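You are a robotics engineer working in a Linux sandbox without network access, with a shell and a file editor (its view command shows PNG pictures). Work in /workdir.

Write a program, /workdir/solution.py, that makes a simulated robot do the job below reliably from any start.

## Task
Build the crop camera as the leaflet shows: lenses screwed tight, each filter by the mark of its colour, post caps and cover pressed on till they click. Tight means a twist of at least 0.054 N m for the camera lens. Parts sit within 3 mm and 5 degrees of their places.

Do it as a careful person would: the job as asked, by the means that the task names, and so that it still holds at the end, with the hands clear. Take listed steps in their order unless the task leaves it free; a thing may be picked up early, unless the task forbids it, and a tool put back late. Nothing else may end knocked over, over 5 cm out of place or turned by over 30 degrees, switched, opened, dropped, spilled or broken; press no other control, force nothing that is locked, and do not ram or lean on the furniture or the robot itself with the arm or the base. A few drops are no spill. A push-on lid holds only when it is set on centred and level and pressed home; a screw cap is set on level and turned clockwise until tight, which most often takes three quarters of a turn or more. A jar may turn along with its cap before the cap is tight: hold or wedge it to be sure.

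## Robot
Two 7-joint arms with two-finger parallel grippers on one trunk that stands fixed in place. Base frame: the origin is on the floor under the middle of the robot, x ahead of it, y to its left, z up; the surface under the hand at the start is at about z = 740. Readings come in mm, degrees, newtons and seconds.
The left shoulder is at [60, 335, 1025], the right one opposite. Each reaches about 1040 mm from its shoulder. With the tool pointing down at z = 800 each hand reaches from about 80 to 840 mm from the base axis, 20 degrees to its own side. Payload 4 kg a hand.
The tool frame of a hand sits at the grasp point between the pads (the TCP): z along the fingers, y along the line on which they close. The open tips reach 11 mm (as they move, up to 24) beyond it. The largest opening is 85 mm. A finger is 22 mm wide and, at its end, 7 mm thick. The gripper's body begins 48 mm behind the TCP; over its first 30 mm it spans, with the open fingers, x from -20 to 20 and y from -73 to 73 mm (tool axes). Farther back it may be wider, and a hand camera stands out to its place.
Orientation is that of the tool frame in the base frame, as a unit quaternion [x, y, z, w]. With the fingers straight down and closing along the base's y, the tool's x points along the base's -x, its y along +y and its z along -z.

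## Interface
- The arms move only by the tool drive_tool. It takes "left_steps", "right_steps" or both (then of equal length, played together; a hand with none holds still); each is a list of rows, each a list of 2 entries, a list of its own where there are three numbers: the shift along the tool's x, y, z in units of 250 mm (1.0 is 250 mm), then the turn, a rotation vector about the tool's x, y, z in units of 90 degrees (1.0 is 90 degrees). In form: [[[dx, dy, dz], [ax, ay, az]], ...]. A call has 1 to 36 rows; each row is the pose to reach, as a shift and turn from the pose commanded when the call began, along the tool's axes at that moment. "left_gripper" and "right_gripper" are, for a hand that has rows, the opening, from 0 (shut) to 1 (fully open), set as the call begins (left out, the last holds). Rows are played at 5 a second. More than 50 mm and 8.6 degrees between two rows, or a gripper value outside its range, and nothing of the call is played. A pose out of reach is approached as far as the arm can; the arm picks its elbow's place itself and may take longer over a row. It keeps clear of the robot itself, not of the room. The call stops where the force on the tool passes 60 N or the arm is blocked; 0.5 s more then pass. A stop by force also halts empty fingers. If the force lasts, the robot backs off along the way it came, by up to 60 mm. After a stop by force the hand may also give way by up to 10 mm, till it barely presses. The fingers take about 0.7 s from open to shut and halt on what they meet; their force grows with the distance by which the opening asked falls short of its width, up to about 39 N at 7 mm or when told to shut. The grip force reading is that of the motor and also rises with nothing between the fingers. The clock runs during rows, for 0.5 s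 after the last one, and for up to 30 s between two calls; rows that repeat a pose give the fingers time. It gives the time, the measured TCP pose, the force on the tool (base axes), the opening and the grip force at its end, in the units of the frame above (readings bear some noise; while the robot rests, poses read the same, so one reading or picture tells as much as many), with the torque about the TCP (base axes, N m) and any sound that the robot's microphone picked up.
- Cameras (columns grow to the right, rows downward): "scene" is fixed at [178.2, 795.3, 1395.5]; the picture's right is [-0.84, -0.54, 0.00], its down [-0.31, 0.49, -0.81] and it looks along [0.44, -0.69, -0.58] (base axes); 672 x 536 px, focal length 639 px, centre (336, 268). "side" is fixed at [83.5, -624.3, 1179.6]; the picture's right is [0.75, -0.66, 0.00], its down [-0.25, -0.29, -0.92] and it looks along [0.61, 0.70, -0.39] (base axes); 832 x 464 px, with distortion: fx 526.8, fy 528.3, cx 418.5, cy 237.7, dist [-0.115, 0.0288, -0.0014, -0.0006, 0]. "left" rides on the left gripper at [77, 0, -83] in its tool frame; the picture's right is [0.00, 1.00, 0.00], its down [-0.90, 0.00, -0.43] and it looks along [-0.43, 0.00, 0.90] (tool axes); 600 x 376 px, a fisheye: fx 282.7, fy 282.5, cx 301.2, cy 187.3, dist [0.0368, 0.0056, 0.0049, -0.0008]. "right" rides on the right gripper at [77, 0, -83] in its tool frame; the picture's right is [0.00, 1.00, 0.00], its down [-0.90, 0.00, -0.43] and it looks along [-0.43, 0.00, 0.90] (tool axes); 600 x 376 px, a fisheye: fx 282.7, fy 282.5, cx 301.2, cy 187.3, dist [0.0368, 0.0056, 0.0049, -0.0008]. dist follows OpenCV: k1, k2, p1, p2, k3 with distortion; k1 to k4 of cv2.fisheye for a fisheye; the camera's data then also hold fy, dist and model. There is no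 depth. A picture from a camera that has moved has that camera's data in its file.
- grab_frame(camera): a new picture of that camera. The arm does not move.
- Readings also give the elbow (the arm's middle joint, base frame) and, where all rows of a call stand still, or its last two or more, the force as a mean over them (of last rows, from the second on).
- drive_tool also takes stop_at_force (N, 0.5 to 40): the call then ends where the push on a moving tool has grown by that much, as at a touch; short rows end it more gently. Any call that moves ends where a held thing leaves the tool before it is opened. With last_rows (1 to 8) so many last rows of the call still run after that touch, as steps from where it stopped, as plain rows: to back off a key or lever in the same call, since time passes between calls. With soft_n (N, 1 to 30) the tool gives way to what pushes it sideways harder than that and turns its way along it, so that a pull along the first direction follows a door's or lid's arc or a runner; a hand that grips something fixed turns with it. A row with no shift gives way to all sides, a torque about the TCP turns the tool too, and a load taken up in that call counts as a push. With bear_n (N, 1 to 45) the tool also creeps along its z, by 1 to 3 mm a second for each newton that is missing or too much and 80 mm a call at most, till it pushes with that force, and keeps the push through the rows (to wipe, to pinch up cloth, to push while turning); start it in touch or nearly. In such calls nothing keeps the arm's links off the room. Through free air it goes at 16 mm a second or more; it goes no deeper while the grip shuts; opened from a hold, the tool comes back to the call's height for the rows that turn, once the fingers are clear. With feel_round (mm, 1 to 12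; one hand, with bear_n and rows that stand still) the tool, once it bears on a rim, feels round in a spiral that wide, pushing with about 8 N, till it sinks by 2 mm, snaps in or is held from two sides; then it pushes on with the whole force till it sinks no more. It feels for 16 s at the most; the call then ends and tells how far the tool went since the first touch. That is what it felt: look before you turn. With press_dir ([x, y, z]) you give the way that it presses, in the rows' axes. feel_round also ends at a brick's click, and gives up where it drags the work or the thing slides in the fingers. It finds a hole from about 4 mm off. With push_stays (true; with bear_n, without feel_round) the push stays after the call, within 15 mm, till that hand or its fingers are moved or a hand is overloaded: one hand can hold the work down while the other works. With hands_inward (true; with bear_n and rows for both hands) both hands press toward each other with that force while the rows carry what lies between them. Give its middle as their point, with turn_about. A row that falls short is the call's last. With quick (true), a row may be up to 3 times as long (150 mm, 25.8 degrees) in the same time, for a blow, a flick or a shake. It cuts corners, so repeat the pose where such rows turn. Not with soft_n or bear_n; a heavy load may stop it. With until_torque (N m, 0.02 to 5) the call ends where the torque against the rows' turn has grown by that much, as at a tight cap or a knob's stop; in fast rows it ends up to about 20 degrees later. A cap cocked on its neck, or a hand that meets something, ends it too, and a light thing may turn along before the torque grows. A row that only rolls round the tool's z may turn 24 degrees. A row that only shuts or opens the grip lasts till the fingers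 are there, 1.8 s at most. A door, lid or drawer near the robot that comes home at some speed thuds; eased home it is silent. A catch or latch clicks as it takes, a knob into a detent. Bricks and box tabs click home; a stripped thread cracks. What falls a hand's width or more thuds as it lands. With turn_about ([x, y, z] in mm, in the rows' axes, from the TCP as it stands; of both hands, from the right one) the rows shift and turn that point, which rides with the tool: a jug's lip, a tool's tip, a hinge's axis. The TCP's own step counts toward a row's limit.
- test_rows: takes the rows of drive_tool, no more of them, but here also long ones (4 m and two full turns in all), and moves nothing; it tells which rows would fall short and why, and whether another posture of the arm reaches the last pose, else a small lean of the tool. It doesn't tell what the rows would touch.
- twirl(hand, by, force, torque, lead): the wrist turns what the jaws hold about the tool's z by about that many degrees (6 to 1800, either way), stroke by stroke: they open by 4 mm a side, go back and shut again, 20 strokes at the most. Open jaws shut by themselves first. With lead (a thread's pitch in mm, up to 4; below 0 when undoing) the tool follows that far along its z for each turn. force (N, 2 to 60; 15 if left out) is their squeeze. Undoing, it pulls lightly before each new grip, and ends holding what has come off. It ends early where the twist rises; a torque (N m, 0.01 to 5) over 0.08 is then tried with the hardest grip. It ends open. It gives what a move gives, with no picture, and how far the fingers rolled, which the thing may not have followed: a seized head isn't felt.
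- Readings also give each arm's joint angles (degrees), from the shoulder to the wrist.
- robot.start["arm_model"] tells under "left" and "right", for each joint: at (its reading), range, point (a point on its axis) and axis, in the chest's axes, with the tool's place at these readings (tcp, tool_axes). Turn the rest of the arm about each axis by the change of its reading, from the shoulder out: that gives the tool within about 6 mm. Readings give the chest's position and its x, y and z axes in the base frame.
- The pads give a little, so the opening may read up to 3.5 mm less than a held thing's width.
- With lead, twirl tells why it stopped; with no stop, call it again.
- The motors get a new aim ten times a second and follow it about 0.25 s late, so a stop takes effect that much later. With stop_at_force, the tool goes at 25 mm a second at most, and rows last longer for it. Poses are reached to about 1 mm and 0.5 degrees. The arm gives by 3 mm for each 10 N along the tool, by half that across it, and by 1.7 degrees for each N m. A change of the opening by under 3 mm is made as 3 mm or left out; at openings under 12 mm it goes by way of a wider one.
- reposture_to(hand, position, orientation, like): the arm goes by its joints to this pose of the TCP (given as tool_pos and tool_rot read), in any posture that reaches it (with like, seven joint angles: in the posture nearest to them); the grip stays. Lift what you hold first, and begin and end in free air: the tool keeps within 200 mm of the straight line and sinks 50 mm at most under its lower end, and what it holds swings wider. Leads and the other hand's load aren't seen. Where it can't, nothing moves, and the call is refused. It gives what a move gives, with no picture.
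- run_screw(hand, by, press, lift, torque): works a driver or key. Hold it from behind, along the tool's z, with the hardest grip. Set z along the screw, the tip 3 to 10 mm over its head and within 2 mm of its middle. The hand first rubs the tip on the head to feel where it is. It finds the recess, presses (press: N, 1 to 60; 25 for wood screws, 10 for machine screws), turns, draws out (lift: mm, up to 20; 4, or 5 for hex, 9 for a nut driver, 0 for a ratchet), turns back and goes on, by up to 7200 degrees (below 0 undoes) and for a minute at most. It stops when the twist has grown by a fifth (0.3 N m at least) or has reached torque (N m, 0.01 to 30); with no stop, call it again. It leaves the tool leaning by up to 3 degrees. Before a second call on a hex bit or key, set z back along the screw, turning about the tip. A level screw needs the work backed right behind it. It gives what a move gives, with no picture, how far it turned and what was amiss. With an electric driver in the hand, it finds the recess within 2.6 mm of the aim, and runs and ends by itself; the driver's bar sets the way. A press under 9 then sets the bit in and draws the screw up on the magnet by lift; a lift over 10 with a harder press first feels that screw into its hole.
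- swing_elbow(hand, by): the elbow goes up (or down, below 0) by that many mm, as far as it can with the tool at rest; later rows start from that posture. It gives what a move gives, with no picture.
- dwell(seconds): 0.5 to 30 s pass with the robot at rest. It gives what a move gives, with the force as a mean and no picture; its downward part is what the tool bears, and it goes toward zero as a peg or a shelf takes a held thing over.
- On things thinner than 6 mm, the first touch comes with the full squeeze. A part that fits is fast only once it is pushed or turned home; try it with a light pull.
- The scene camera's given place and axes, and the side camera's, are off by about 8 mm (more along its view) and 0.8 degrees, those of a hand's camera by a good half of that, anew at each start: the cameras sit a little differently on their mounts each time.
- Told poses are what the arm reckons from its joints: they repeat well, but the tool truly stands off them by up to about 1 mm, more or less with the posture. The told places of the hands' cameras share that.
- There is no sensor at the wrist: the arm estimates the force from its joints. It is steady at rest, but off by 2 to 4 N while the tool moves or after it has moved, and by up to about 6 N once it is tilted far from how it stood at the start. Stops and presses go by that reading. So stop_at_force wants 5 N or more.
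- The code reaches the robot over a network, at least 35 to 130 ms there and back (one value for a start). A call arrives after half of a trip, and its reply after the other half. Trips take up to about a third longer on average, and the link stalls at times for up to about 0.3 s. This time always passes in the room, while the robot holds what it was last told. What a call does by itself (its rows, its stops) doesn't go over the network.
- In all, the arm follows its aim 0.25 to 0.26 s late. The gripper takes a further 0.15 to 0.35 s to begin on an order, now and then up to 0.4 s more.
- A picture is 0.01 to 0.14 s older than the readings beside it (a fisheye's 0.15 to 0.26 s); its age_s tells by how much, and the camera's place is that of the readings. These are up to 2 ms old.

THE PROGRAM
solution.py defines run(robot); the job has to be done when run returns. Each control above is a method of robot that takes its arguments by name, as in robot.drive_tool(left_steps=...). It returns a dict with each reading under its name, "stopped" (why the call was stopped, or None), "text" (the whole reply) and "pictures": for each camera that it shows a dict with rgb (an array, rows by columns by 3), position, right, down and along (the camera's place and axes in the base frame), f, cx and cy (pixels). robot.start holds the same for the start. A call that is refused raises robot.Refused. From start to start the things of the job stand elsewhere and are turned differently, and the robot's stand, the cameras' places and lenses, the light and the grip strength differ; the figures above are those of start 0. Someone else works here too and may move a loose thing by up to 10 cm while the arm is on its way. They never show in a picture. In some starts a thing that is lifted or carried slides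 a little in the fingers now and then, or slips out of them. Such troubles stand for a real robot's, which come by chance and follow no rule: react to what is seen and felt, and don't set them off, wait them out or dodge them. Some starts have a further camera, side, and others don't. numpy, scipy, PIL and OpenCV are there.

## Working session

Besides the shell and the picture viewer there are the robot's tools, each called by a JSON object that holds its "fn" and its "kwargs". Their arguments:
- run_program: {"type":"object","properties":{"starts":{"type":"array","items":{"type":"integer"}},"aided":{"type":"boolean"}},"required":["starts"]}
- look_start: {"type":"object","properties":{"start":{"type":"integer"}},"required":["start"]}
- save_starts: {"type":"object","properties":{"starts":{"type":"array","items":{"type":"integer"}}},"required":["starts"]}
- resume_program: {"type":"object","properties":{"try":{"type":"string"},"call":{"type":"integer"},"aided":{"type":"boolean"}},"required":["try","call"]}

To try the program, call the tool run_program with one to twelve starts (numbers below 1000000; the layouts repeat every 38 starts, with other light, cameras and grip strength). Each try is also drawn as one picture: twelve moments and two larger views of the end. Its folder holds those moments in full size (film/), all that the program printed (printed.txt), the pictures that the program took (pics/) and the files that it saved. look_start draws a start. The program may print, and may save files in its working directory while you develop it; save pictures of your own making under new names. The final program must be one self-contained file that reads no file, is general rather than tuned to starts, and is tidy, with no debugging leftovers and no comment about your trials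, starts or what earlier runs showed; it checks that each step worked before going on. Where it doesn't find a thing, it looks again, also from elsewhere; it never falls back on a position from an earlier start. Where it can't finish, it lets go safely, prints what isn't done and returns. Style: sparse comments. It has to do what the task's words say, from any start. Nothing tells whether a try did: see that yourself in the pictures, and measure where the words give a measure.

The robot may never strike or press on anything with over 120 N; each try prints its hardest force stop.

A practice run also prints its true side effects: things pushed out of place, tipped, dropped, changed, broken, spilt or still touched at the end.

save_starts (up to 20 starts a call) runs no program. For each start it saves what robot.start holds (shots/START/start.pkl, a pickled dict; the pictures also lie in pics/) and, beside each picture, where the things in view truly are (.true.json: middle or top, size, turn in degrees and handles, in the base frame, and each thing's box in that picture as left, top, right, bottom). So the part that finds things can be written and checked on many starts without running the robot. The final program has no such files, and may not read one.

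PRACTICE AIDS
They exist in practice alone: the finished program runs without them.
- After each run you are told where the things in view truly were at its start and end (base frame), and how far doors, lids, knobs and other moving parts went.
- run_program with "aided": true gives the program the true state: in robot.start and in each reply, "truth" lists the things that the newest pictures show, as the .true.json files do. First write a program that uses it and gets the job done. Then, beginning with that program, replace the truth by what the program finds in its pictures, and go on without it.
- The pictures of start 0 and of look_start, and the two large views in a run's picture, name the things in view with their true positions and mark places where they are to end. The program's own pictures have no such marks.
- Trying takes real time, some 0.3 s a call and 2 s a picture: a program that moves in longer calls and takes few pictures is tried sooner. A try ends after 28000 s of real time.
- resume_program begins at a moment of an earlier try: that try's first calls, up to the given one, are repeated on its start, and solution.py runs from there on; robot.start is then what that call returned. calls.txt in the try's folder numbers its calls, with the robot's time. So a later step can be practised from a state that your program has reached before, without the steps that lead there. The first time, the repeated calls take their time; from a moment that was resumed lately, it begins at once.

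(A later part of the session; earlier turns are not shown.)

View /workdir/v/a.png

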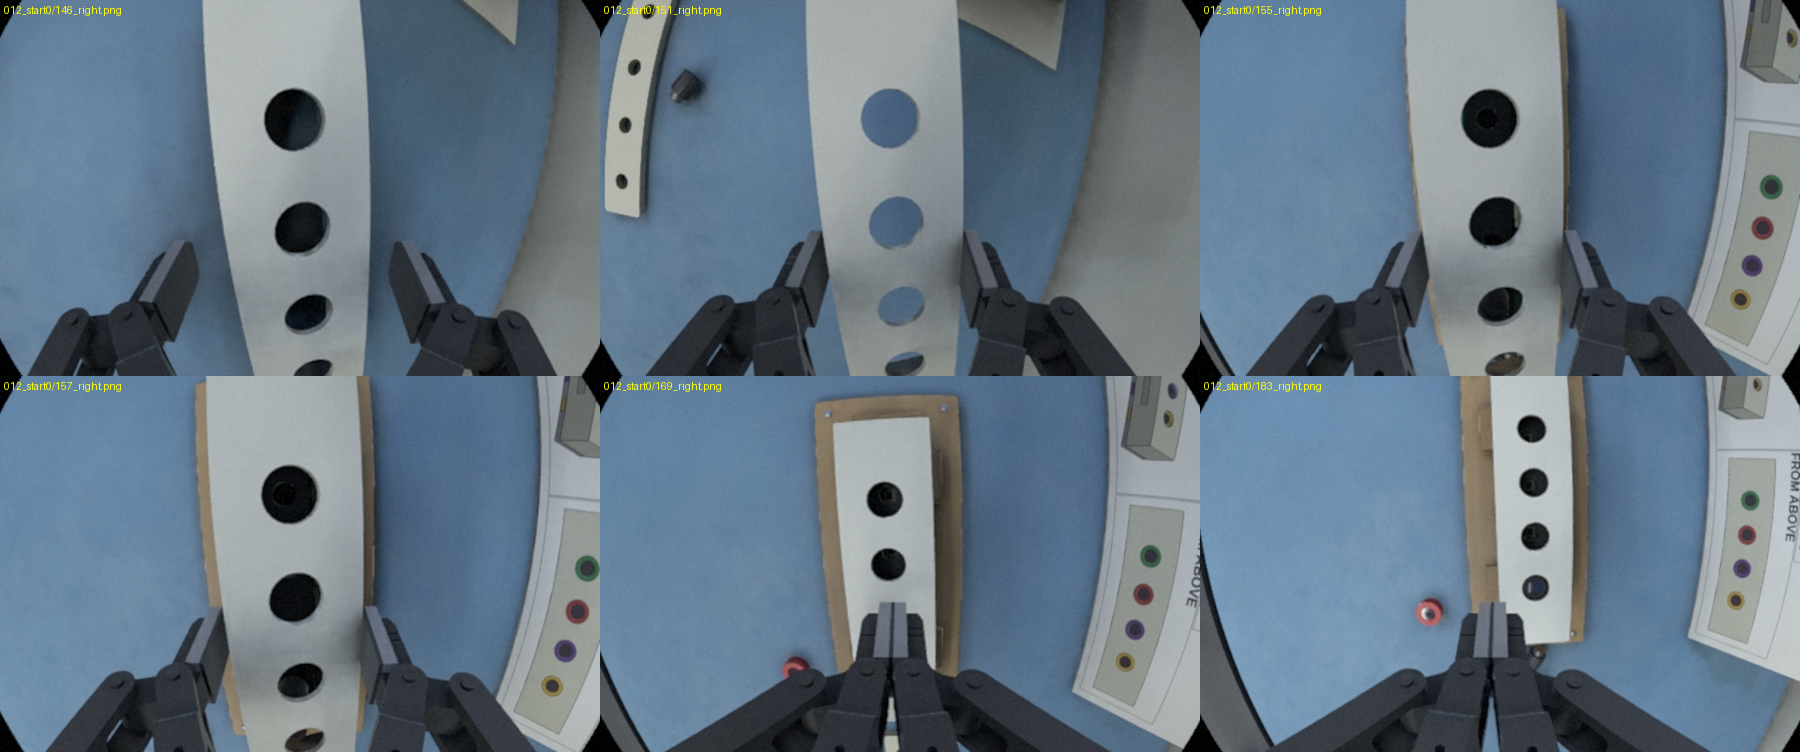

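```bash
cd /workdir; ls; cat exp/base.py; cat tools/vis.py
```

```text
exp
pics
runs
shots
solution.py
start0
tools
v
import numpy as np, time, pickle, cv2
from scipy.spatial.transform import Rotation as Rot
LOG=open('log.txt','w')
def log(*a):
    print(*a,file=LOG,flush=True)
np.set_printoptions(precision=2,suppress=True,linewidth=200)
N=0
R0=np.diag([-1.,1,-1])
def rot(ax,deg):
    ax=np.eye(3)['xyz'.index(ax)] if isinstance(ax,str) else np.array(ax,float)/np.linalg.norm(ax)
    return Rot.from_rotvec(ax*deg,degrees=True).as_matrix()
def down(yaw=0, pitch=0, roll=0):
    return rot('z',yaw)@rot('y',pitch)@rot('x',roll)@R0
class Arm:
    def __init__(s,robot,h):
        s.r=robot;s.h=h;s.read(robot.start);s.cp,s.cR=s.p.copy(),s.R.copy();s.shots=[]
    def read(s,r):
        h=s.h;s.last=r
        s.p=np.array(r[h+'_tool_pos']);s.R=Rot.from_quat(r[h+'_tool_rot']).as_matrix()
        s.F=np.array(r[h+'_force']);s.T=np.array(r[h+'_torque']);s.op=r[h+'_opening'];s.q=np.array(r[h+'_joint angles']);s.ff=r[h+'_finger_force']
    def extra(s,r):
        return [l for l in r['text'].split('\n') if not any(k in l for k in('_tool_pos','_tool_rot','_force:','_torque:','_opening:','joint angles','_elbow','chest ','mean force','finger_force','allow a turn','time:'))]
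    def note(s,tag,r):
        global N;N+=1
        f=lambda v,k=1:','.join('%.*f'%(k,a) for a in v)
        log('#%d'%N,s.h[0],tag,'p',f(s.p),'e',f(s.p-s.cp),'F',f(s.F),'T',f(s.T,2),'op',s.op,s.ff,'STOP' if r['stopped'] else '',[l.replace('; the commanded pose now lies on the row\'s line, as far along as the tool got','').replace('the force on the tool changed by as much as was asked','force') for l in s.extra(r)] or '')
    def go(s,p=None,R=None,step=35,astep=8,hold=0,grip=None,tag='',**kw):
        p=s.cp if p is None else np.array(p,float); R=s.cR if R is None else R
        d=s.cR.T@(p-s.cp); rv=Rot.from_matrix(s.cR.T@R).as_rotvec(degrees=True)
        n=int(max(np.linalg.norm(d)/step,np.linalg.norm(rv)/astep))+1
        rows=[[list(d*i/n/250),list(rv*i/n/90)] for i in range(1,n+1)]
        rows+=[rows[-1]]*hold
        if grip is not None: kw[s.h+'_gripper']=grip/85
        r=s.r.drive_tool(**{s.h+'_steps':rows},**kw)
        s.read(r); s.cp,s.cR=p.copy(),R.copy()
        s.note(tag,r)
        if r['stopped'] or 'out of reach' in r['text'] or 'bear_n' in kw or 'soft_n' in kw: s.cp,s.cR=s.p.copy(),s.R.copy()
        return r
    def call(s,name,**kw):
        r=getattr(s.r,name)(**kw); s.read(r); s.note(name,r)
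        if name!='dwell': s.cp,s.cR=s.p.copy(),s.R.copy()
        return r
    def look(s,tag='',name=None):
        global N;N+=1
        r=s.r.grab_frame(camera=s.h); pic=r['pictures'][s.h]
        s.shots.append(dict(tag=tag,pic=pic,p=s.p,R=s.R,op=s.op,q=s.q,truth=r.get('truth'),hand=s.h))
        if name:
            ts=[t for t in r.get('truth',[]) if name in t['name']] if isinstance(r.get('truth'),list) else r.get('truth')
            ts=sorted(ts,key=lambda t:np.linalg.norm(np.array(t['centre'])-s.p))[:1]
            log('   look',len(s.shots)-1,tag,[(t['centre'],t['yaw'],t['tilt'],t['foot_top_z']) for t in ts])
            return ts[0] if ts else None
        return r
def dump(*arms):
    pickle.dump([x for a in arms for x in a.shots],open('shots.pkl','wb'))
def cam_at(arm,target,dist,R):
    ax=R@np.array([-0.43,0,0.9027]); c=np.array(target)-ax*dist
    return c-R@np.array([77,0,-83.]),R
def rows(s,poses,grip=None,tag='',**kw):
    rr=[[list(s.cR.T@(np.array(p)-s.cp)/250),list(Rot.from_matrix(s.cR.T@R).as_rotvec(degrees=True)/90)] for p,R in poses]
    if grip is not None: kw[s.h+'_gripper']=grip/85
    r=s.r.drive_tool(**{s.h+'_steps':rr},**kw); s.read(r); s.cp,s.cR=np.array(poses[-1][0],float),poses[-1][1]; s.note(tag,r)
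    if r['stopped'] or 'out of reach' in r['text'] or 'bear_n' in kw: s.cp,s.cR=s.p.copy(),s.R.copy()
    return r
def roll(s,by,step=23,dz=0,**kw):
    n=int(abs(by)/step)+1
    rr=[[[0,0,dz*i/n/250],[0,0,by*i/n/90]] for i in range(1,n+1)]
    q=s.q[6]
    r=s.r.drive_tool(**{s.h+'_steps':rr},**kw); s.read(r); s.cR=s.cR@rot('z',by);s.cp=s.cp+s.cR[:,2]*dz; s.note('roll %.0f got %.1f t%.1f'%(by,s.q[6]-q,r['time']),r)
    if r['stopped'] or 'out of reach' in r['text'] or 'bear_n' in kw: s.cp,s.cR=s.p.copy(),s.R.copy()
    return r
Arm.rows=rows;Arm.roll=roll
import pickle,numpy as np,cv2
from scipy.spatial.transform import Rotation as Rot
from scipy.optimize import least_squares
np.set_printoptions(precision=2,suppress=True,linewidth=200)
def rv(v): return Rot.from_rotvec(v,degrees=True).as_matrix()
class Cam:
    def __init__(s,pic,he=np.zeros(6),pose=None):
        s.pic=pic;s.img=pic['rgb']
        C=np.array([pic['right'],pic['down'],pic['along']]).T
        u,_,vt=np.linalg.svd(C);C=u@vt;c=np.array(pic['position'],float)
        if pose is not None: c,C=pose
        s.c=c+C@he[:3];s.C=C@rv(he[3:])
    def proj(s,P):
        p=s.pic;X=(np.asarray(P,float)-s.c)@s.C;r=np.hypot(X[...,0],X[...,1])+1e-9;t=np.arctan2(r,X[...,2]);k=p['dist'];t2=t*t
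        d=t*(1+t2*(k[0]+t2*(k[1]+t2*(k[2]+t2*k[3]))))/r
        return np.stack([p['f']*d*X[...,0]+p['cx'],p['fy']*d*X[...,1]+p['cy']],-1)
    def ray(s,uv):
        p=s.pic;uv=np.asarray(uv,float);x=(uv[...,0]-p['cx'])/p['f'];y=(uv[...,1]-p['cy'])/p['fy'];d=np.hypot(x,y)+1e-9;t=d.copy();k=p['dist']
        for _ in range(8): t2=t*t;t=d/(1+t2*(k[0]+t2*(k[1]+t2*(k[2]+t2*k[3]))))
        return np.stack([np.sin(t)*x/d,np.sin(t)*y/d,np.cos(t)],-1)@s.C.T
    def plane(s,o,ex,ey,xr,yr,res=0.25,gamma=1,grid=10):
        xs=np.arange(xr[0],xr[1],res);ys=np.arange(yr[1],yr[0],-res)
        P=np.array(o,float)+xs[None,:,None]*np.array(ex,float)+ys[:,None,None]*np.array(ey,float)
        uv=s.proj(P).astype(np.float32);im=cv2.remap(s.img,uv[...,0],uv[...,1],cv2.INTER_CUBIC)
        im=((im/255.)**gamma*255).astype(np.uint8)
        if grid:
            for x in np.arange(np.ceil(xr[0]/grid)*grid,xr[1],grid):
                for y in np.arange(np.ceil(yr[0]/grid)*grid,yr[1],grid):
                    cv2.circle(im,(int(round((x-xr[0])/res)),int(round((yr[1]-y)/res))),1,(255,0,255) if x and y else (255,255,0),-1)
        return im
def save(f,im): cv2.imwrite(f,im[...,::-1])
from scipy.ndimage import map_coordinates
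def rect(l,w,step=6,cx=0,cy=0,cut=1.5):
    P=[];N=[]
    for n,a,b in(((1,0),l,w),((-1,0),l,w),((0,1),w,l),((0,-1),w,l)):
        n=np.array(n,float);t=np.array([-n[1],n[0]])
        for f in np.linspace(-1,1,max(2,int(round(b/step)))): P.append(n*a/2+t*f*(b/2-cut));N.append(n)
    return np.array(P)+[cx,cy],np.array(N)
def circ(r,cx=0,cy=0,n=20):
    a=np.arange(n)*2*np.pi/n;N=np.c_[np.cos(a),np.sin(a)];return N*r+[cx,cy],N
def edge(o,z):
    P,N=o;return np.c_[P,np.full(len(P),z)],np.c_[-N[:,1],N[:,0],np.zeros(len(P))]
def sil(o,z0,z1,eye):
    P,N=o;front=((eye[:2]-P)*N).sum(1)>0
    return np.c_[P,np.where(front,z0,z1)],np.c_[-N[:,1],N[:,0],np.zeros(len(P))]
def search(cam,P,T,W,reach):
    uv=cam.proj(P);t=cam.proj(P+0.1*T)-uv;t/=np.linalg.norm(t,axis=1)[:,None]+1e-12
    n=np.c_[-t[:,1],t[:,0]]
    s=np.arange(-reach-1,reach+1.01,0.5)
    prof=0
    if not hasattr(cam,'f32'): cam.f32=cv2.GaussianBlur(cam.img.astype(np.float32),(0,0),0.6)
    for k in(-1,0,1):
        g=(uv[:,None]+s[None,:,None]*n[:,None]+k*t[:,None]).astype(np.float32)
        prof=prof+cv2.remap(cam.f32,g[...,0],g[...,1],cv2.INTER_LINEAR)/3
    d=prof[:,:-2]-prof[:,2:]
    g=np.where((W!=0).any(1)[:,None],(d*W[:,None]).sum(2),np.linalg.norm(d,axis=2))
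    s=s[1:-1];i=np.argmax(g[:,1:-1]*(1-0.4*(s[1:-1]/reach)**2),1)+1;k=np.arange(len(P))
    for _ in range(2): i=np.clip(i+(g[k,i+1]>g[k,i])-(g[k,i-1]>g[k,i]),1,len(s)-2)
    a,b,c=g[k,i-1],g[k,i],g[k,i+1]
    off=s[i]+0.5*np.clip(0.5*(a-c)/np.minimum(a-2*b+c,-1e-6),-1,1)
    h,w=cam.img.shape[:2]
    ok=(b>4)&(b>=a)&(b>=c)&(uv[:,0]>4)&(uv[:,0]<w-5)&(uv[:,1]>4)&(uv[:,1]<h-5)
    return uv+off[:,None]*n,n,ok,b
def fit(model,nv,x0,sig,reaches=(8,6,4,3,2,2,2),full=False):
    x=np.array(x0,float);x0=x.copy();sig=np.array(sig,float)
    for reach in reaches:
        H=np.diag(1/sig**2);g=(x0-x)/sig**2;Js=[];rs=[];out=[]
        for v in range(nv):
            cam,P,T,W=model(x,v);q,n,ok,b=search(cam,P,T,W,reach);uv=cam.proj(P)
            J=np.zeros((len(P),len(x)))
            for j in range(len(x)):
                y=x.copy();y[j]+=1e-4;c2,P2,_,_=model(y,v);J[:,j]=((c2.proj(P2)-uv)*n).sum(1)/1e-4
            ok&=np.abs(J).max(1)<200
            r=((q-uv)*n).sum(1);Js.append(J[ok]);rs.append(r[ok]);out.append((cam,uv,q,ok,r))
        J=np.vstack(Js);r=np.concatenate(rs);dx=np.zeros(len(x))
        for c in(reach,reach/2,reach/3,reach/4,reach/4):
            w=1/(1+((r-J@dx)/c)**2)**2*4
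            dx=np.linalg.solve(H+J.T@(J*w[:,None]),g+J.T@(w*r))
        x+=dx
    return x,out,np.sqrt(np.diag(np.linalg.inv(H+J.T@(J*w[:,None]))))
def draw(o,sc=3,box=None,gamma=0.8):
    cam,uv,q,ok,r=o;im=cv2.resize(((cam.img/255.)**gamma*255).astype(np.uint8),None,fx=sc,fy=sc,interpolation=cv2.INTER_CUBIC)
    for a,k,e in zip(uv,ok,r): cv2.circle(im,tuple(np.round((a+.5)*sc-.5).astype(int)),1,(0,255,0) if k and abs(e)<0.7 else (255,0,0),-1)
    if box is None:
        lo=np.maximum(uv.min(0)-12,0);hi=uv.max(0)+12;box=(*lo,*hi)
    l,t,rr,b=[int(v*sc) for v in box];return im[t:b,l:rr]
def tile(ims,cols):
    h=max(i.shape[0] for i in ims);w=max(i.shape[1] for i in ims);W=np.zeros((h*((len(ims)+cols-1)//cols),w*cols,3),np.uint8)
    for k,i in enumerate(ims): W[k//cols*h:k//cols*h+i.shape[0],k%cols*w:k%cols*w+i.shape[1]]=i
    return W
def cat(parts,R,t):
    P=np.vstack([p[0][0] for p in parts]);T=np.vstack([p[0][1] for p in parts]);W=np.vstack([np.tile(p[1],(len(p[0][0]),1)) for p in parts]).astype(float)
    return P@R.T+t,T@R.T,W
WARM=np.array([.7,0,-.7]);ANY=np.zeros(3);LUM=np.ones(3)/1.73;GREEN=np.array([-.4,.8,-.4])
NOM=rv([0,0,90])@rv([-25.5,0,0])
```

```bash
cd /workdir; cat tools/truths.py; cat tools/mont.py; cat tools/c3.py; cat tools/c5.py; ls exp runs; wc -l exp/*
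```

```text
import json,glob,pickle
for s in range(38):
    T={}
    for c in ['scene','left','right','side']:
        try: d=json.load(open(f'shots/{s}/pics/000_{c}.true.json'))
        except: continue
        for t in d['things']: T[(t['name'],tuple(t['centre']))]=t
    st=pickle.load(open(f'shots/{s}/start.pkl','rb'))
    print('==',s,list(st['pictures']),st['left_tool_pos'],st['right_tool_pos'],st['chest position'])
    by={}
    for k in sorted(T):
        t=T[k]; by.setdefault(t['name'],[]).append('%d,%d,%d y%d t%d'%(*t['centre'],t['yaw'],t['tilt']))
    for n,v in by.items(): print('   ',n,T[[k for k in T if k[0]==n][0]]['size'],' | '.join(v))
import sys
from PIL import Image, ImageDraw
# usage: mont.py out cols scale [rot180] [crop=l,t,r,b] files...
out,cols,sc=sys.argv[1],int(sys.argv[2]),float(sys.argv[3]); fs=sys.argv[4:]
rot='rot' in fs; fs=[f for f in fs if f!='rot']
crop=[f for f in fs if f.startswith('crop=')]; fs=[f for f in fs if not f.startswith('crop=')]
gam=[f for f in fs if f.startswith('gamma=')]; fs=[f for f in fs if not f.startswith('gamma=')]
ims=[]
for f in fs:
    im=Image.open(f).convert('RGB')
    if crop: im=im.crop([int(x) for x in crop[0][5:].split(',')])
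    if gam: g=float(gam[0][6:]); im=im.point(lambda v:int(255*(v/255)**g))
    if rot: im=im.rotate(180)
    im=im.resize((int(im.width*sc),int(im.height*sc)),Image.BICUBIC)
    ImageDraw.Draw(im).text((4,4),'/'.join(f.split('/')[-3:]).replace('pics/',''),fill=(255,255,0))
    ims.append(im)
w=max(i.width for i in ims);h=max(i.height for i in ims)
W=Image.new('RGB',(w*cols,h*((len(ims)+cols-1)//cols)))
for k,i in enumerate(ims): W.paste(i,(w*(k%cols),h*(k//cols)))
W.save(out)
import sys;sys.path.insert(0,'tools')
from vis import *
S=pickle.load(open('runs/004_start0/shots.pkl','rb'))
V=[s for s in S if s['tag']=='jig' and s['hand']=='left']
V=V[:1]+V[2:]
for mode in('cam','tool'):
  base=[Cam(s['pic']) for s in V]
  if mode=='tool':
    for b,s in zip(base,V): b.c=s['p']+b.C@NOM.T@np.array([77,0,-83.])
  import copy
  def model(x,v):
    cam=copy.copy(base[v]);cam.c=base[v].c+base[v].C@x[:3];cam.C=base[v].C@rv(x[3:6])
    R=rv([0,0,x[9]]);t=x[6:9];eye=R.T@(cam.c-t);g=x[10:]
    parts=[(sil(rect(g[0],g[1],6,cut=4),-9,0,eye),WARM),(sil(rect(g[2],g[3],6,cut=3),g[4],g[5],eye),-WARM)]
    for a in(-1,1):
        parts.append((sil(circ(g[6],a*g[7],0),g[8],g[9],eye),WARM))
        for b in(-1,1):
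            parts.append((sil(circ(g[10],a*g[11],b*g[12]),g[8],g[9],eye),WARM))
            parts.append((edge(circ(g[13],a*g[14],b*g[15]),g[16]),-WARM))
    return (cam,*cat(parts,R,t))
  x0=[0]*6+[610,150,749,-90]+[274,112,206,54,0,9,5,87,10,14,4.3,39,18.5,3,127,45,1]
  sig=[3]*3+[.5]*3+[5,5,5,1]+[5,5,2,2,2,3,1,2,3,3,1,2,2,1,3,3,1]
  x,out,sd=fit(model,len(V),x0,sig)
  print(mode,x[:6],x[6:10],x[10:],'\n',sd,np.array([np.median(np.abs(o[4][o[3]])) for o in out]))
save('v/a.png',tile([draw(out[i],2.4) for i in(0,1,2,7)],2))
import sys;sys.path.insert(0,'tools')
from vis import *
import copy
S=pickle.load(open('runs/004_start0/shots.pkl','rb'))
def line(a,b,n):
    a,b=np.array(a,float),np.array(b,float);return a+np.linspace(.08,.92,n)[:,None]*(b-a),np.tile((b-a)/np.linalg.norm(b-a),(n,1))
ims=[]
for hand,he in(('left',[-0.75,0.25,2.65,0,-0.05,-0.15]),('right',[4.3,-.5,1.1,0.35,0.05,0.05])):
  V=[s for s in S if s['tag']=='fing' and s['hand']==hand]
  for s in V:
    w=s['op'];tip=11+np.sqrt(57.5**2-(w/2-5.5)**2)-44
    cam=Cam(s['pic'],np.array(he),(np.array([77,0,-83.]),NOM))
    def model(x,_):
        parts=[];h,zt,xn,xf,th,y0=x
        for sg in(-1,1):
            parts+=[(line([xn,y0+sg*h,zt-30],[xn,y0+sg*h,zt],10),ANY),(line([xn,y0+sg*(h+th),zt-12],[xn,y0+sg*(h+th),zt],6),ANY),(line([xn,y0+sg*h,zt],[xn,y0+sg*(h+th),zt],4),ANY)]
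            if w>5: parts+=[(line([xf,y0+sg*h,zt],[xn,y0+sg*h,zt],8),ANY),(line([xf,y0+sg*h,zt-30],[xf,y0+sg*h,zt],10),ANY)]
        return (cam,*cat(parts,np.eye(3),np.zeros(3)))
    x,out,sd=fit(model,1,[w/2,tip,11,-11,7,0],[0.1,2,1,1,1,2],(5,4,3,3,2,2))
    print(hand[0],w,round(tip,1),x,sd)
    if hand=='left' and w in(85.1,26.5,44.4,0): ims.append(draw(out[0],2,(150,180,450,376),0.6))
save('v/a.png',tile(ims,2))
exp:
base.py
e1.py
e2.py
e3.py
e4.py
e5.py
e6.py

runs:
003_start0
004_start0
005_start0
006_start0
007_start0
008_start0
009_start0
010_start0
011_start0
012_start0
   71 exp/base.py
   33 exp/e1.py
   34 exp/e2.py
   28 exp/e3.py
   15 exp/e4.py
   27 exp/e5.py
   24 exp/e6.py
  232 total
```

View /workdir/start0/pics/000_scene.png

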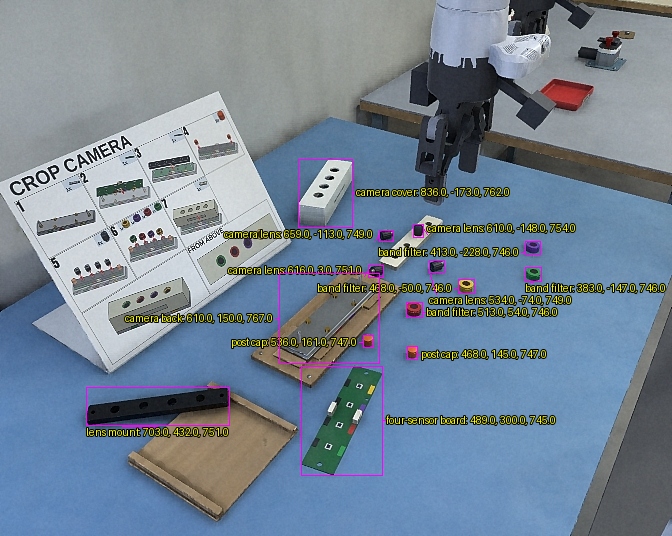

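```bash
cd /workdir; for f in exp/e1.py exp/e2.py exp/e3.py exp/e4.py exp/e5.py exp/e6.py; do echo "## $f"; cat $f; done
```

```text
## exp/e1.py
def run(robot):
    L,R=Arm(robot,'left'),Arm(robot,'right')
    J=np.array([610,150,760.])
    for yaw,pitch,d in [(0,0,220),(0,25,170),(0,-20,190),(45,0,190),(90,0,190),(90,25,190),(135,0,190),(180,0,190),(180,25,170),(225,0,190),(270,0,190)]:
        L.go(*cam_at(L,J,d,down(yaw,pitch)),hold=2,tag=f'{yaw} {pitch}'); L.look('jig')
    L.go(R=down(180));L.go([500,300,900],down(90))
    for op in (85,60,44,26,18,0):
        L.go(grip=op,hold=5,tag='grip'); L.look('fing')
    L.go(grip=85,hold=3)
    for dx in (0.3,0.3,0.3,0.3,1,1,-0.3,-0.3,-0.3,-0.3,-1,-1,-3):
        L.go(L.cp+[dx,dx,dx],tag='small')
    for a in (0.2,0.2,0.2,0.2,-0.2,-0.2,-0.2,-0.2):
        L.go(R=rot('z',a)@L.cR,tag='smallrot')
    B=np.array([489,300,745.])
    for yaw,pitch,d in [(101,0,170),(101,25,170),(11,0,170),(11,25,150),(11,-20,150)]:
        L.go(*cam_at(L,B,d,down(yaw,pitch)),hold=2,tag=f'{yaw} {pitch}'); L.look('board')
    B=np.array([703,432,751.])
    for yaw,pitch,d in [(40,0,170),(40,20,170),(90,0,170),(130,0,170),(130,20,160)]:
        L.go(*cam_at(L,B,d,down(yaw,pitch)),hold=2,tag=f'{yaw} {pitch}'); L.look('mount')
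    L.go([450,400,950],down(45))
    for yaw,pitch,d in [(0,0,200),(0,-35,190),(-45,0,190),(30,-40,170)]:
        R.go(*cam_at(R,J,d,down(yaw,pitch)),hold=2,tag=f'{yaw} {pitch}'); R.look('jig')
    B=np.array([534,-74,749.])
    for yaw,pitch,d in [(0,0,150),(-30,25,130),(-30,-30,140),(-120,0,150),(-120,25,130),(-200,0,150)]:
        R.go(*cam_at(R,B,d,down(yaw,pitch)),hold=2,tag=f'{yaw} {pitch}'); R.look('lens')
    R.go(R.cp+[0,0,50],down(-90))
    B=np.array([836,-173,762.])
    for yaw,pitch,d in [(0,-10,230),(0,-30,190),(-60,-10,230)]:
        R.go(*cam_at(R,B,d,down(yaw,pitch)),hold=2,tag=f'{yaw} {pitch}'); R.look('cover')
    R.go([500,-350,900],down(0))
    for op in (85,60,44,26,18,0):
        R.go(grip=op,hold=5,tag='grip'); R.look('fing')
    dump(L,R)
## exp/e2.py
def run(robot):
    L,R=Arm(robot,'left'),Arm(robot,'right')
    try:
        L.go([400,120,800],down(45),grip=0)
        for op,z in((0,768),(18,768),(44,766),(85,755)):
            L.go([400,120,z],grip=op,hold=4)
            L.go([400,120,z-12],step=0.7,stop_at_force=5,tag='touch')
            L.go([400,120,780])
        L.go([489,300,820],down(101),grip=60)
        L.go([489,300,762],hold=1); L.look('pre','board')
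        L.go(grip=0,hold=5,tag='grip'); L.look('held','board')
        L.go([489,300,830]); L.look('lifted','board')
        L.go([610,150,830],down(90));L.go([610,150,812],hold=2); L.look('over','board')
        L.go([610,150,784],step=1.5,stop_at_force=6,tag='lower'); L.look('down','board')
        L.go(grip=56,hold=4); L.go([610,150,840]); L.look('placed','board')
        a=np.radians(-140);u=np.array([np.cos(a),np.sin(a),0]);c=np.array([703,432,751.])+u*25
        L.go([c[0],c[1],840],down(40),grip=42)
        L.go([c[0],c[1],773],down(40,5),hold=1); L.look('pre','mount')
        L.go(grip=0,hold=5,tag='grip'); L.look('held','mount')
        L.go([c[0],c[1],840],down(40)); L.look('lifted','mount')
        L.go([610,125,840],down(90));L.go([610,125,815],hold=2); L.look('over','mount')
        L.go([610,125,786],step=1.5,stop_at_force=6,tag='lower'); L.look('down','mount')
        L.go(grip=36,hold=4); L.go([610,150,840]); L.look('placed','mount')
        for c,y in(((536,161),236),((468,145),64)):
            L.go([*c,830],down(90),grip=32);L.go([*c,766],hold=1);L.look('pre','cap')
            L.go(grip=0,hold=5,tag='grip');L.go([*c,830]);L.look('lifted','cap')
            L.go([610,y,830]);L.go([610,y,815],hold=2);L.look('over','cap')
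            L.go([610,y,798],step=0.7,stop_at_force=6,tag='lower'); L.look('down','cap')
            for k in range(6):
                L.go(L.cp-[0,0,2],step=0.7,hold=2,tag='press')
                if 'click' in L.last['text'] or abs(L.F[2])>40: break
            L.look('pressed','cap')
            L.go(grip=30,hold=4); L.go([610,y,840]); L.look('placed','cap')
    finally: dump(L,R)
## exp/e3.py
def run(robot):
    L,R=Arm(robot,'left'),Arm(robot,'right')
    try:
        L.go(L.cp+[0,0,3],rot('x',-3)@L.cR,hold=2); t=L.look('over','mount')
        L.go(L.cp+[610-t['centre'][0],150-t['centre'][1],0],hold=2); t=L.look('over','mount')
        L.go(L.cp-[0,0,32],step=1.5,stop_at_force=6,tag='lower'); t=L.look('down','mount')
        if t['centre'][2]>775:
            L.go(hold=3,bear_n=10,feel_round=3,tag='feel');t=L.look('down','mount')
        L.go(grip=34,hold=4); L.go([610,150,840],down(90)); L.look('placed','mount')
        for c,y,yaw in(((536,161),236,0),((468,145),64,90)):
            L.go([*c,830],down(yaw),grip=32);L.go([*c,766],hold=1)
            L.go(grip=0,hold=5,tag='grip');L.go([*c,830])
            L.go([610,y,830]);L.go([610,y,815],hold=2);t=L.look('over','cap')
            L.go(L.cp+[610-t['centre'][0],y-t['centre'][1],0],hold=2)
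            L.go(L.cp-[0,0,17],step=0.7,stop_at_force=5,tag='lower'); L.look('down','cap')
            for k in range(14):
                L.go(L.cp-[0,0,2.5],step=0.7,hold=2,tag='press')
                if 'click' in L.last['text'] or abs(L.F[2])>40: break
            L.look('pressed','cap')
            L.go(L.p,hold=2)
            L.go(grip=26,hold=4); L.go([610,y,840]); L.look('placed','cap')
        L.go([500,400,950],down(90))
        R.go([610,-148,820],down(-90),grip=36); R.go([610,-148,779],hold=1);R.look('pre','lens')
        R.go(grip=0,hold=5,tag='grip');R.go([610,-148,840]);R.look('lifted','lens')
        R.go([610,93,840]);R.go([610,93,826],hold=2);t=R.look('over','lens')
        R.go(R.cp+[610-t['centre'][0],93-t['centre'][1],0],hold=2);t=R.look('over','lens')
        R.go(R.cp-[0,0,24],step=0.7,stop_at_force=5,tag='lower'); R.look('down','lens')
    finally: dump(L,R)
## exp/e4.py
def run(robot):
    L,R=Arm(robot,'left'),Arm(robot,'right')
    try:
        R.go(grip=24,hold=3)
        R.go([610.3,93.2,824],hold=1); R.roll(-60)
        R.go([610.3,93.2,811],hold=1)
        for k in range(4):
            R.go(grip=15.5)
            r=R.roll(255,dz=0.7)
            R.go(grip=23); R.go(R.cp+[0,0,10]); R.roll(-255); R.go(R.cp-[0,0,10])
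        R.look('tw','lens')
        for tq in(0.07,0.07,0.08,0.12,0.17,0.25,0.35,0.5):
            r=R.call('twirl',hand='right',by=90,force=15,torque=tq,lead=1); t=R.look('tw %g'%tq,'lens')
            log('  q7',R.q[6],r['time'])
    finally: dump(L,R)
## exp/e5.py
def run(robot):
    L,R=Arm(robot,'left'),Arm(robot,'right')
    try:
        R.go(grip=24,hold=3)
        R.go([610.3,93.2,850])
        al=12;sa,ca=np.sin(np.radians(al)),np.cos(np.radians(al))
        h=24*ca+11*sa+1.5-9; a=11*ca+24*sa-6
        g=np.array([-a*ca+h*sa,0,a*sa+h*ca]);log('g',g)
        Rp=down(-120,-al);c=np.array([534,-74,749.])
        R.go(c-Rp@g+[0,0,70],Rp,grip=32);R.go(c-Rp@g,hold=1);R.look('pre','lens')
        R.go(grip=0,hold=4);R.go(R.cp+[0,0,90]);t=R.look('lifted','lens')
        Rq=down(-180+25,90-al);c=np.array([610,131,785.5])
        R.go(c-Rq@g+[-40,0,70],down(-180+25,30));log(R.q)
        R.go(c-Rq@g+[0,0,40],Rq);log(R.q)
        R.go(c-Rq@g+[0,0,10],hold=2);t=R.look('over','lens')
        R.go(R.cp+[610-t['centre'][0],131-t['centre'][1],0],hold=2);t=R.look('over','lens')
        R.go(R.cp-[0,0,16],step=0.7,stop_at_force=5,tag='lower'); R.look('down','lens');robot.grab_frame(camera='side')
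        R.go(grip=24,hold=3);R.look('rel','lens');R.go(R.cp+[0,0,40]);R.look('up','lens')
        R.go([500,50,880],down(-135,20));R.go([468,-50,830],down(-90),grip=42);R.go([468,-50,765.5],hold=1);R.look('pre','filter')
        R.go(grip=0,hold=4);R.go([468,-50,840]);R.go([610,93,840]);R.go([610,93,828],hold=2);t=R.look('over','filter')
        R.go(R.cp+[610-t['centre'][0],93-t['centre'][1],0],hold=2)
        R.go(R.cp-[0,0,24],step=0.7,stop_at_force=5,tag='lower'); R.look('down','filter')
        for k in range(7):
            R.go(R.cp-[0,0,2.5],step=0.7,hold=1,tag='press')
        R.look('pressed','filter');R.go(R.p);R.go(R.cp+[0,0,3],step=1,hold=2,tag='pull');R.look('pulled','filter');R.go(R.cp-[0,0,6],hold=2)
        R.go(grip=34,hold=3);R.go(R.cp+[0,0,50]);R.look('placed','filter')
    finally: dump(L,R)
## exp/e6.py
def run(robot):
    L,R=Arm(robot,'left'),Arm(robot,'right')
    try:
        R.go(grip=24,hold=3)
        R.go([610.3,93.2,860])
        Rp=down(-73,12,18);c=np.array([836,-173,768.]);g=np.array([0,0,10.])
        R.go([740,-173,880],down(-73,12,18),grip=85)
        R.go(c-Rp@g+[0,0,70],Rp);R.go(c-Rp@g,hold=1,step=15);R.look('pre','cover');log(R.q)
        R.go(R.cp+[0,0,6],grip=0,step=1.5,hold=2);R.look('grip','cover')
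        R.go(R.cp+[-30,0,90]);t=R.look('lifted','cover')
        Rq=down(-90,12);c=np.array([610,150,785.])
        R.go(c-Rq@g+[0,0,60],Rq,hold=2);t=R.look('over','cover');log(R.q)
        R.go(R.cp+[610-t['centre'][0],150-t['centre'][1],-12],rot('z',((-90-t['yaw'])+90)%180-90)@R.cR,hold=2);t=R.look('over','cover')
        R.go(R.cp-[0,0,55],step=2,stop_at_force=5,tag='lower'); R.look('down','cover');robot.grab_frame(camera='side')
        for k in range(4):
            R.go(R.cp-[0,0,2.5],step=0.7,hold=1,tag='press')
        R.look('pressed','cover');R.go(R.p)
        R.go(grip=75,hold=3);R.go(R.cp+[0,0,50]);R.go(grip=0,hold=3);R.look('placed','cover')
        R.go([610,150-5,830],hold=1);R.go(R.cp-[0,0,15],step=1,stop_at_force=5,tag='lower')
        for k in range(12):
            r=R.go(R.cp-[0,0,2.5],step=0.9,hold=1,tag='press')
            if 'heard' in r['text']: break
        R.look('pressed','cover');R.go([580,100,900]);R.look('end','cover');robot.grab_frame(camera='side')
    finally: dump(L,R)
```

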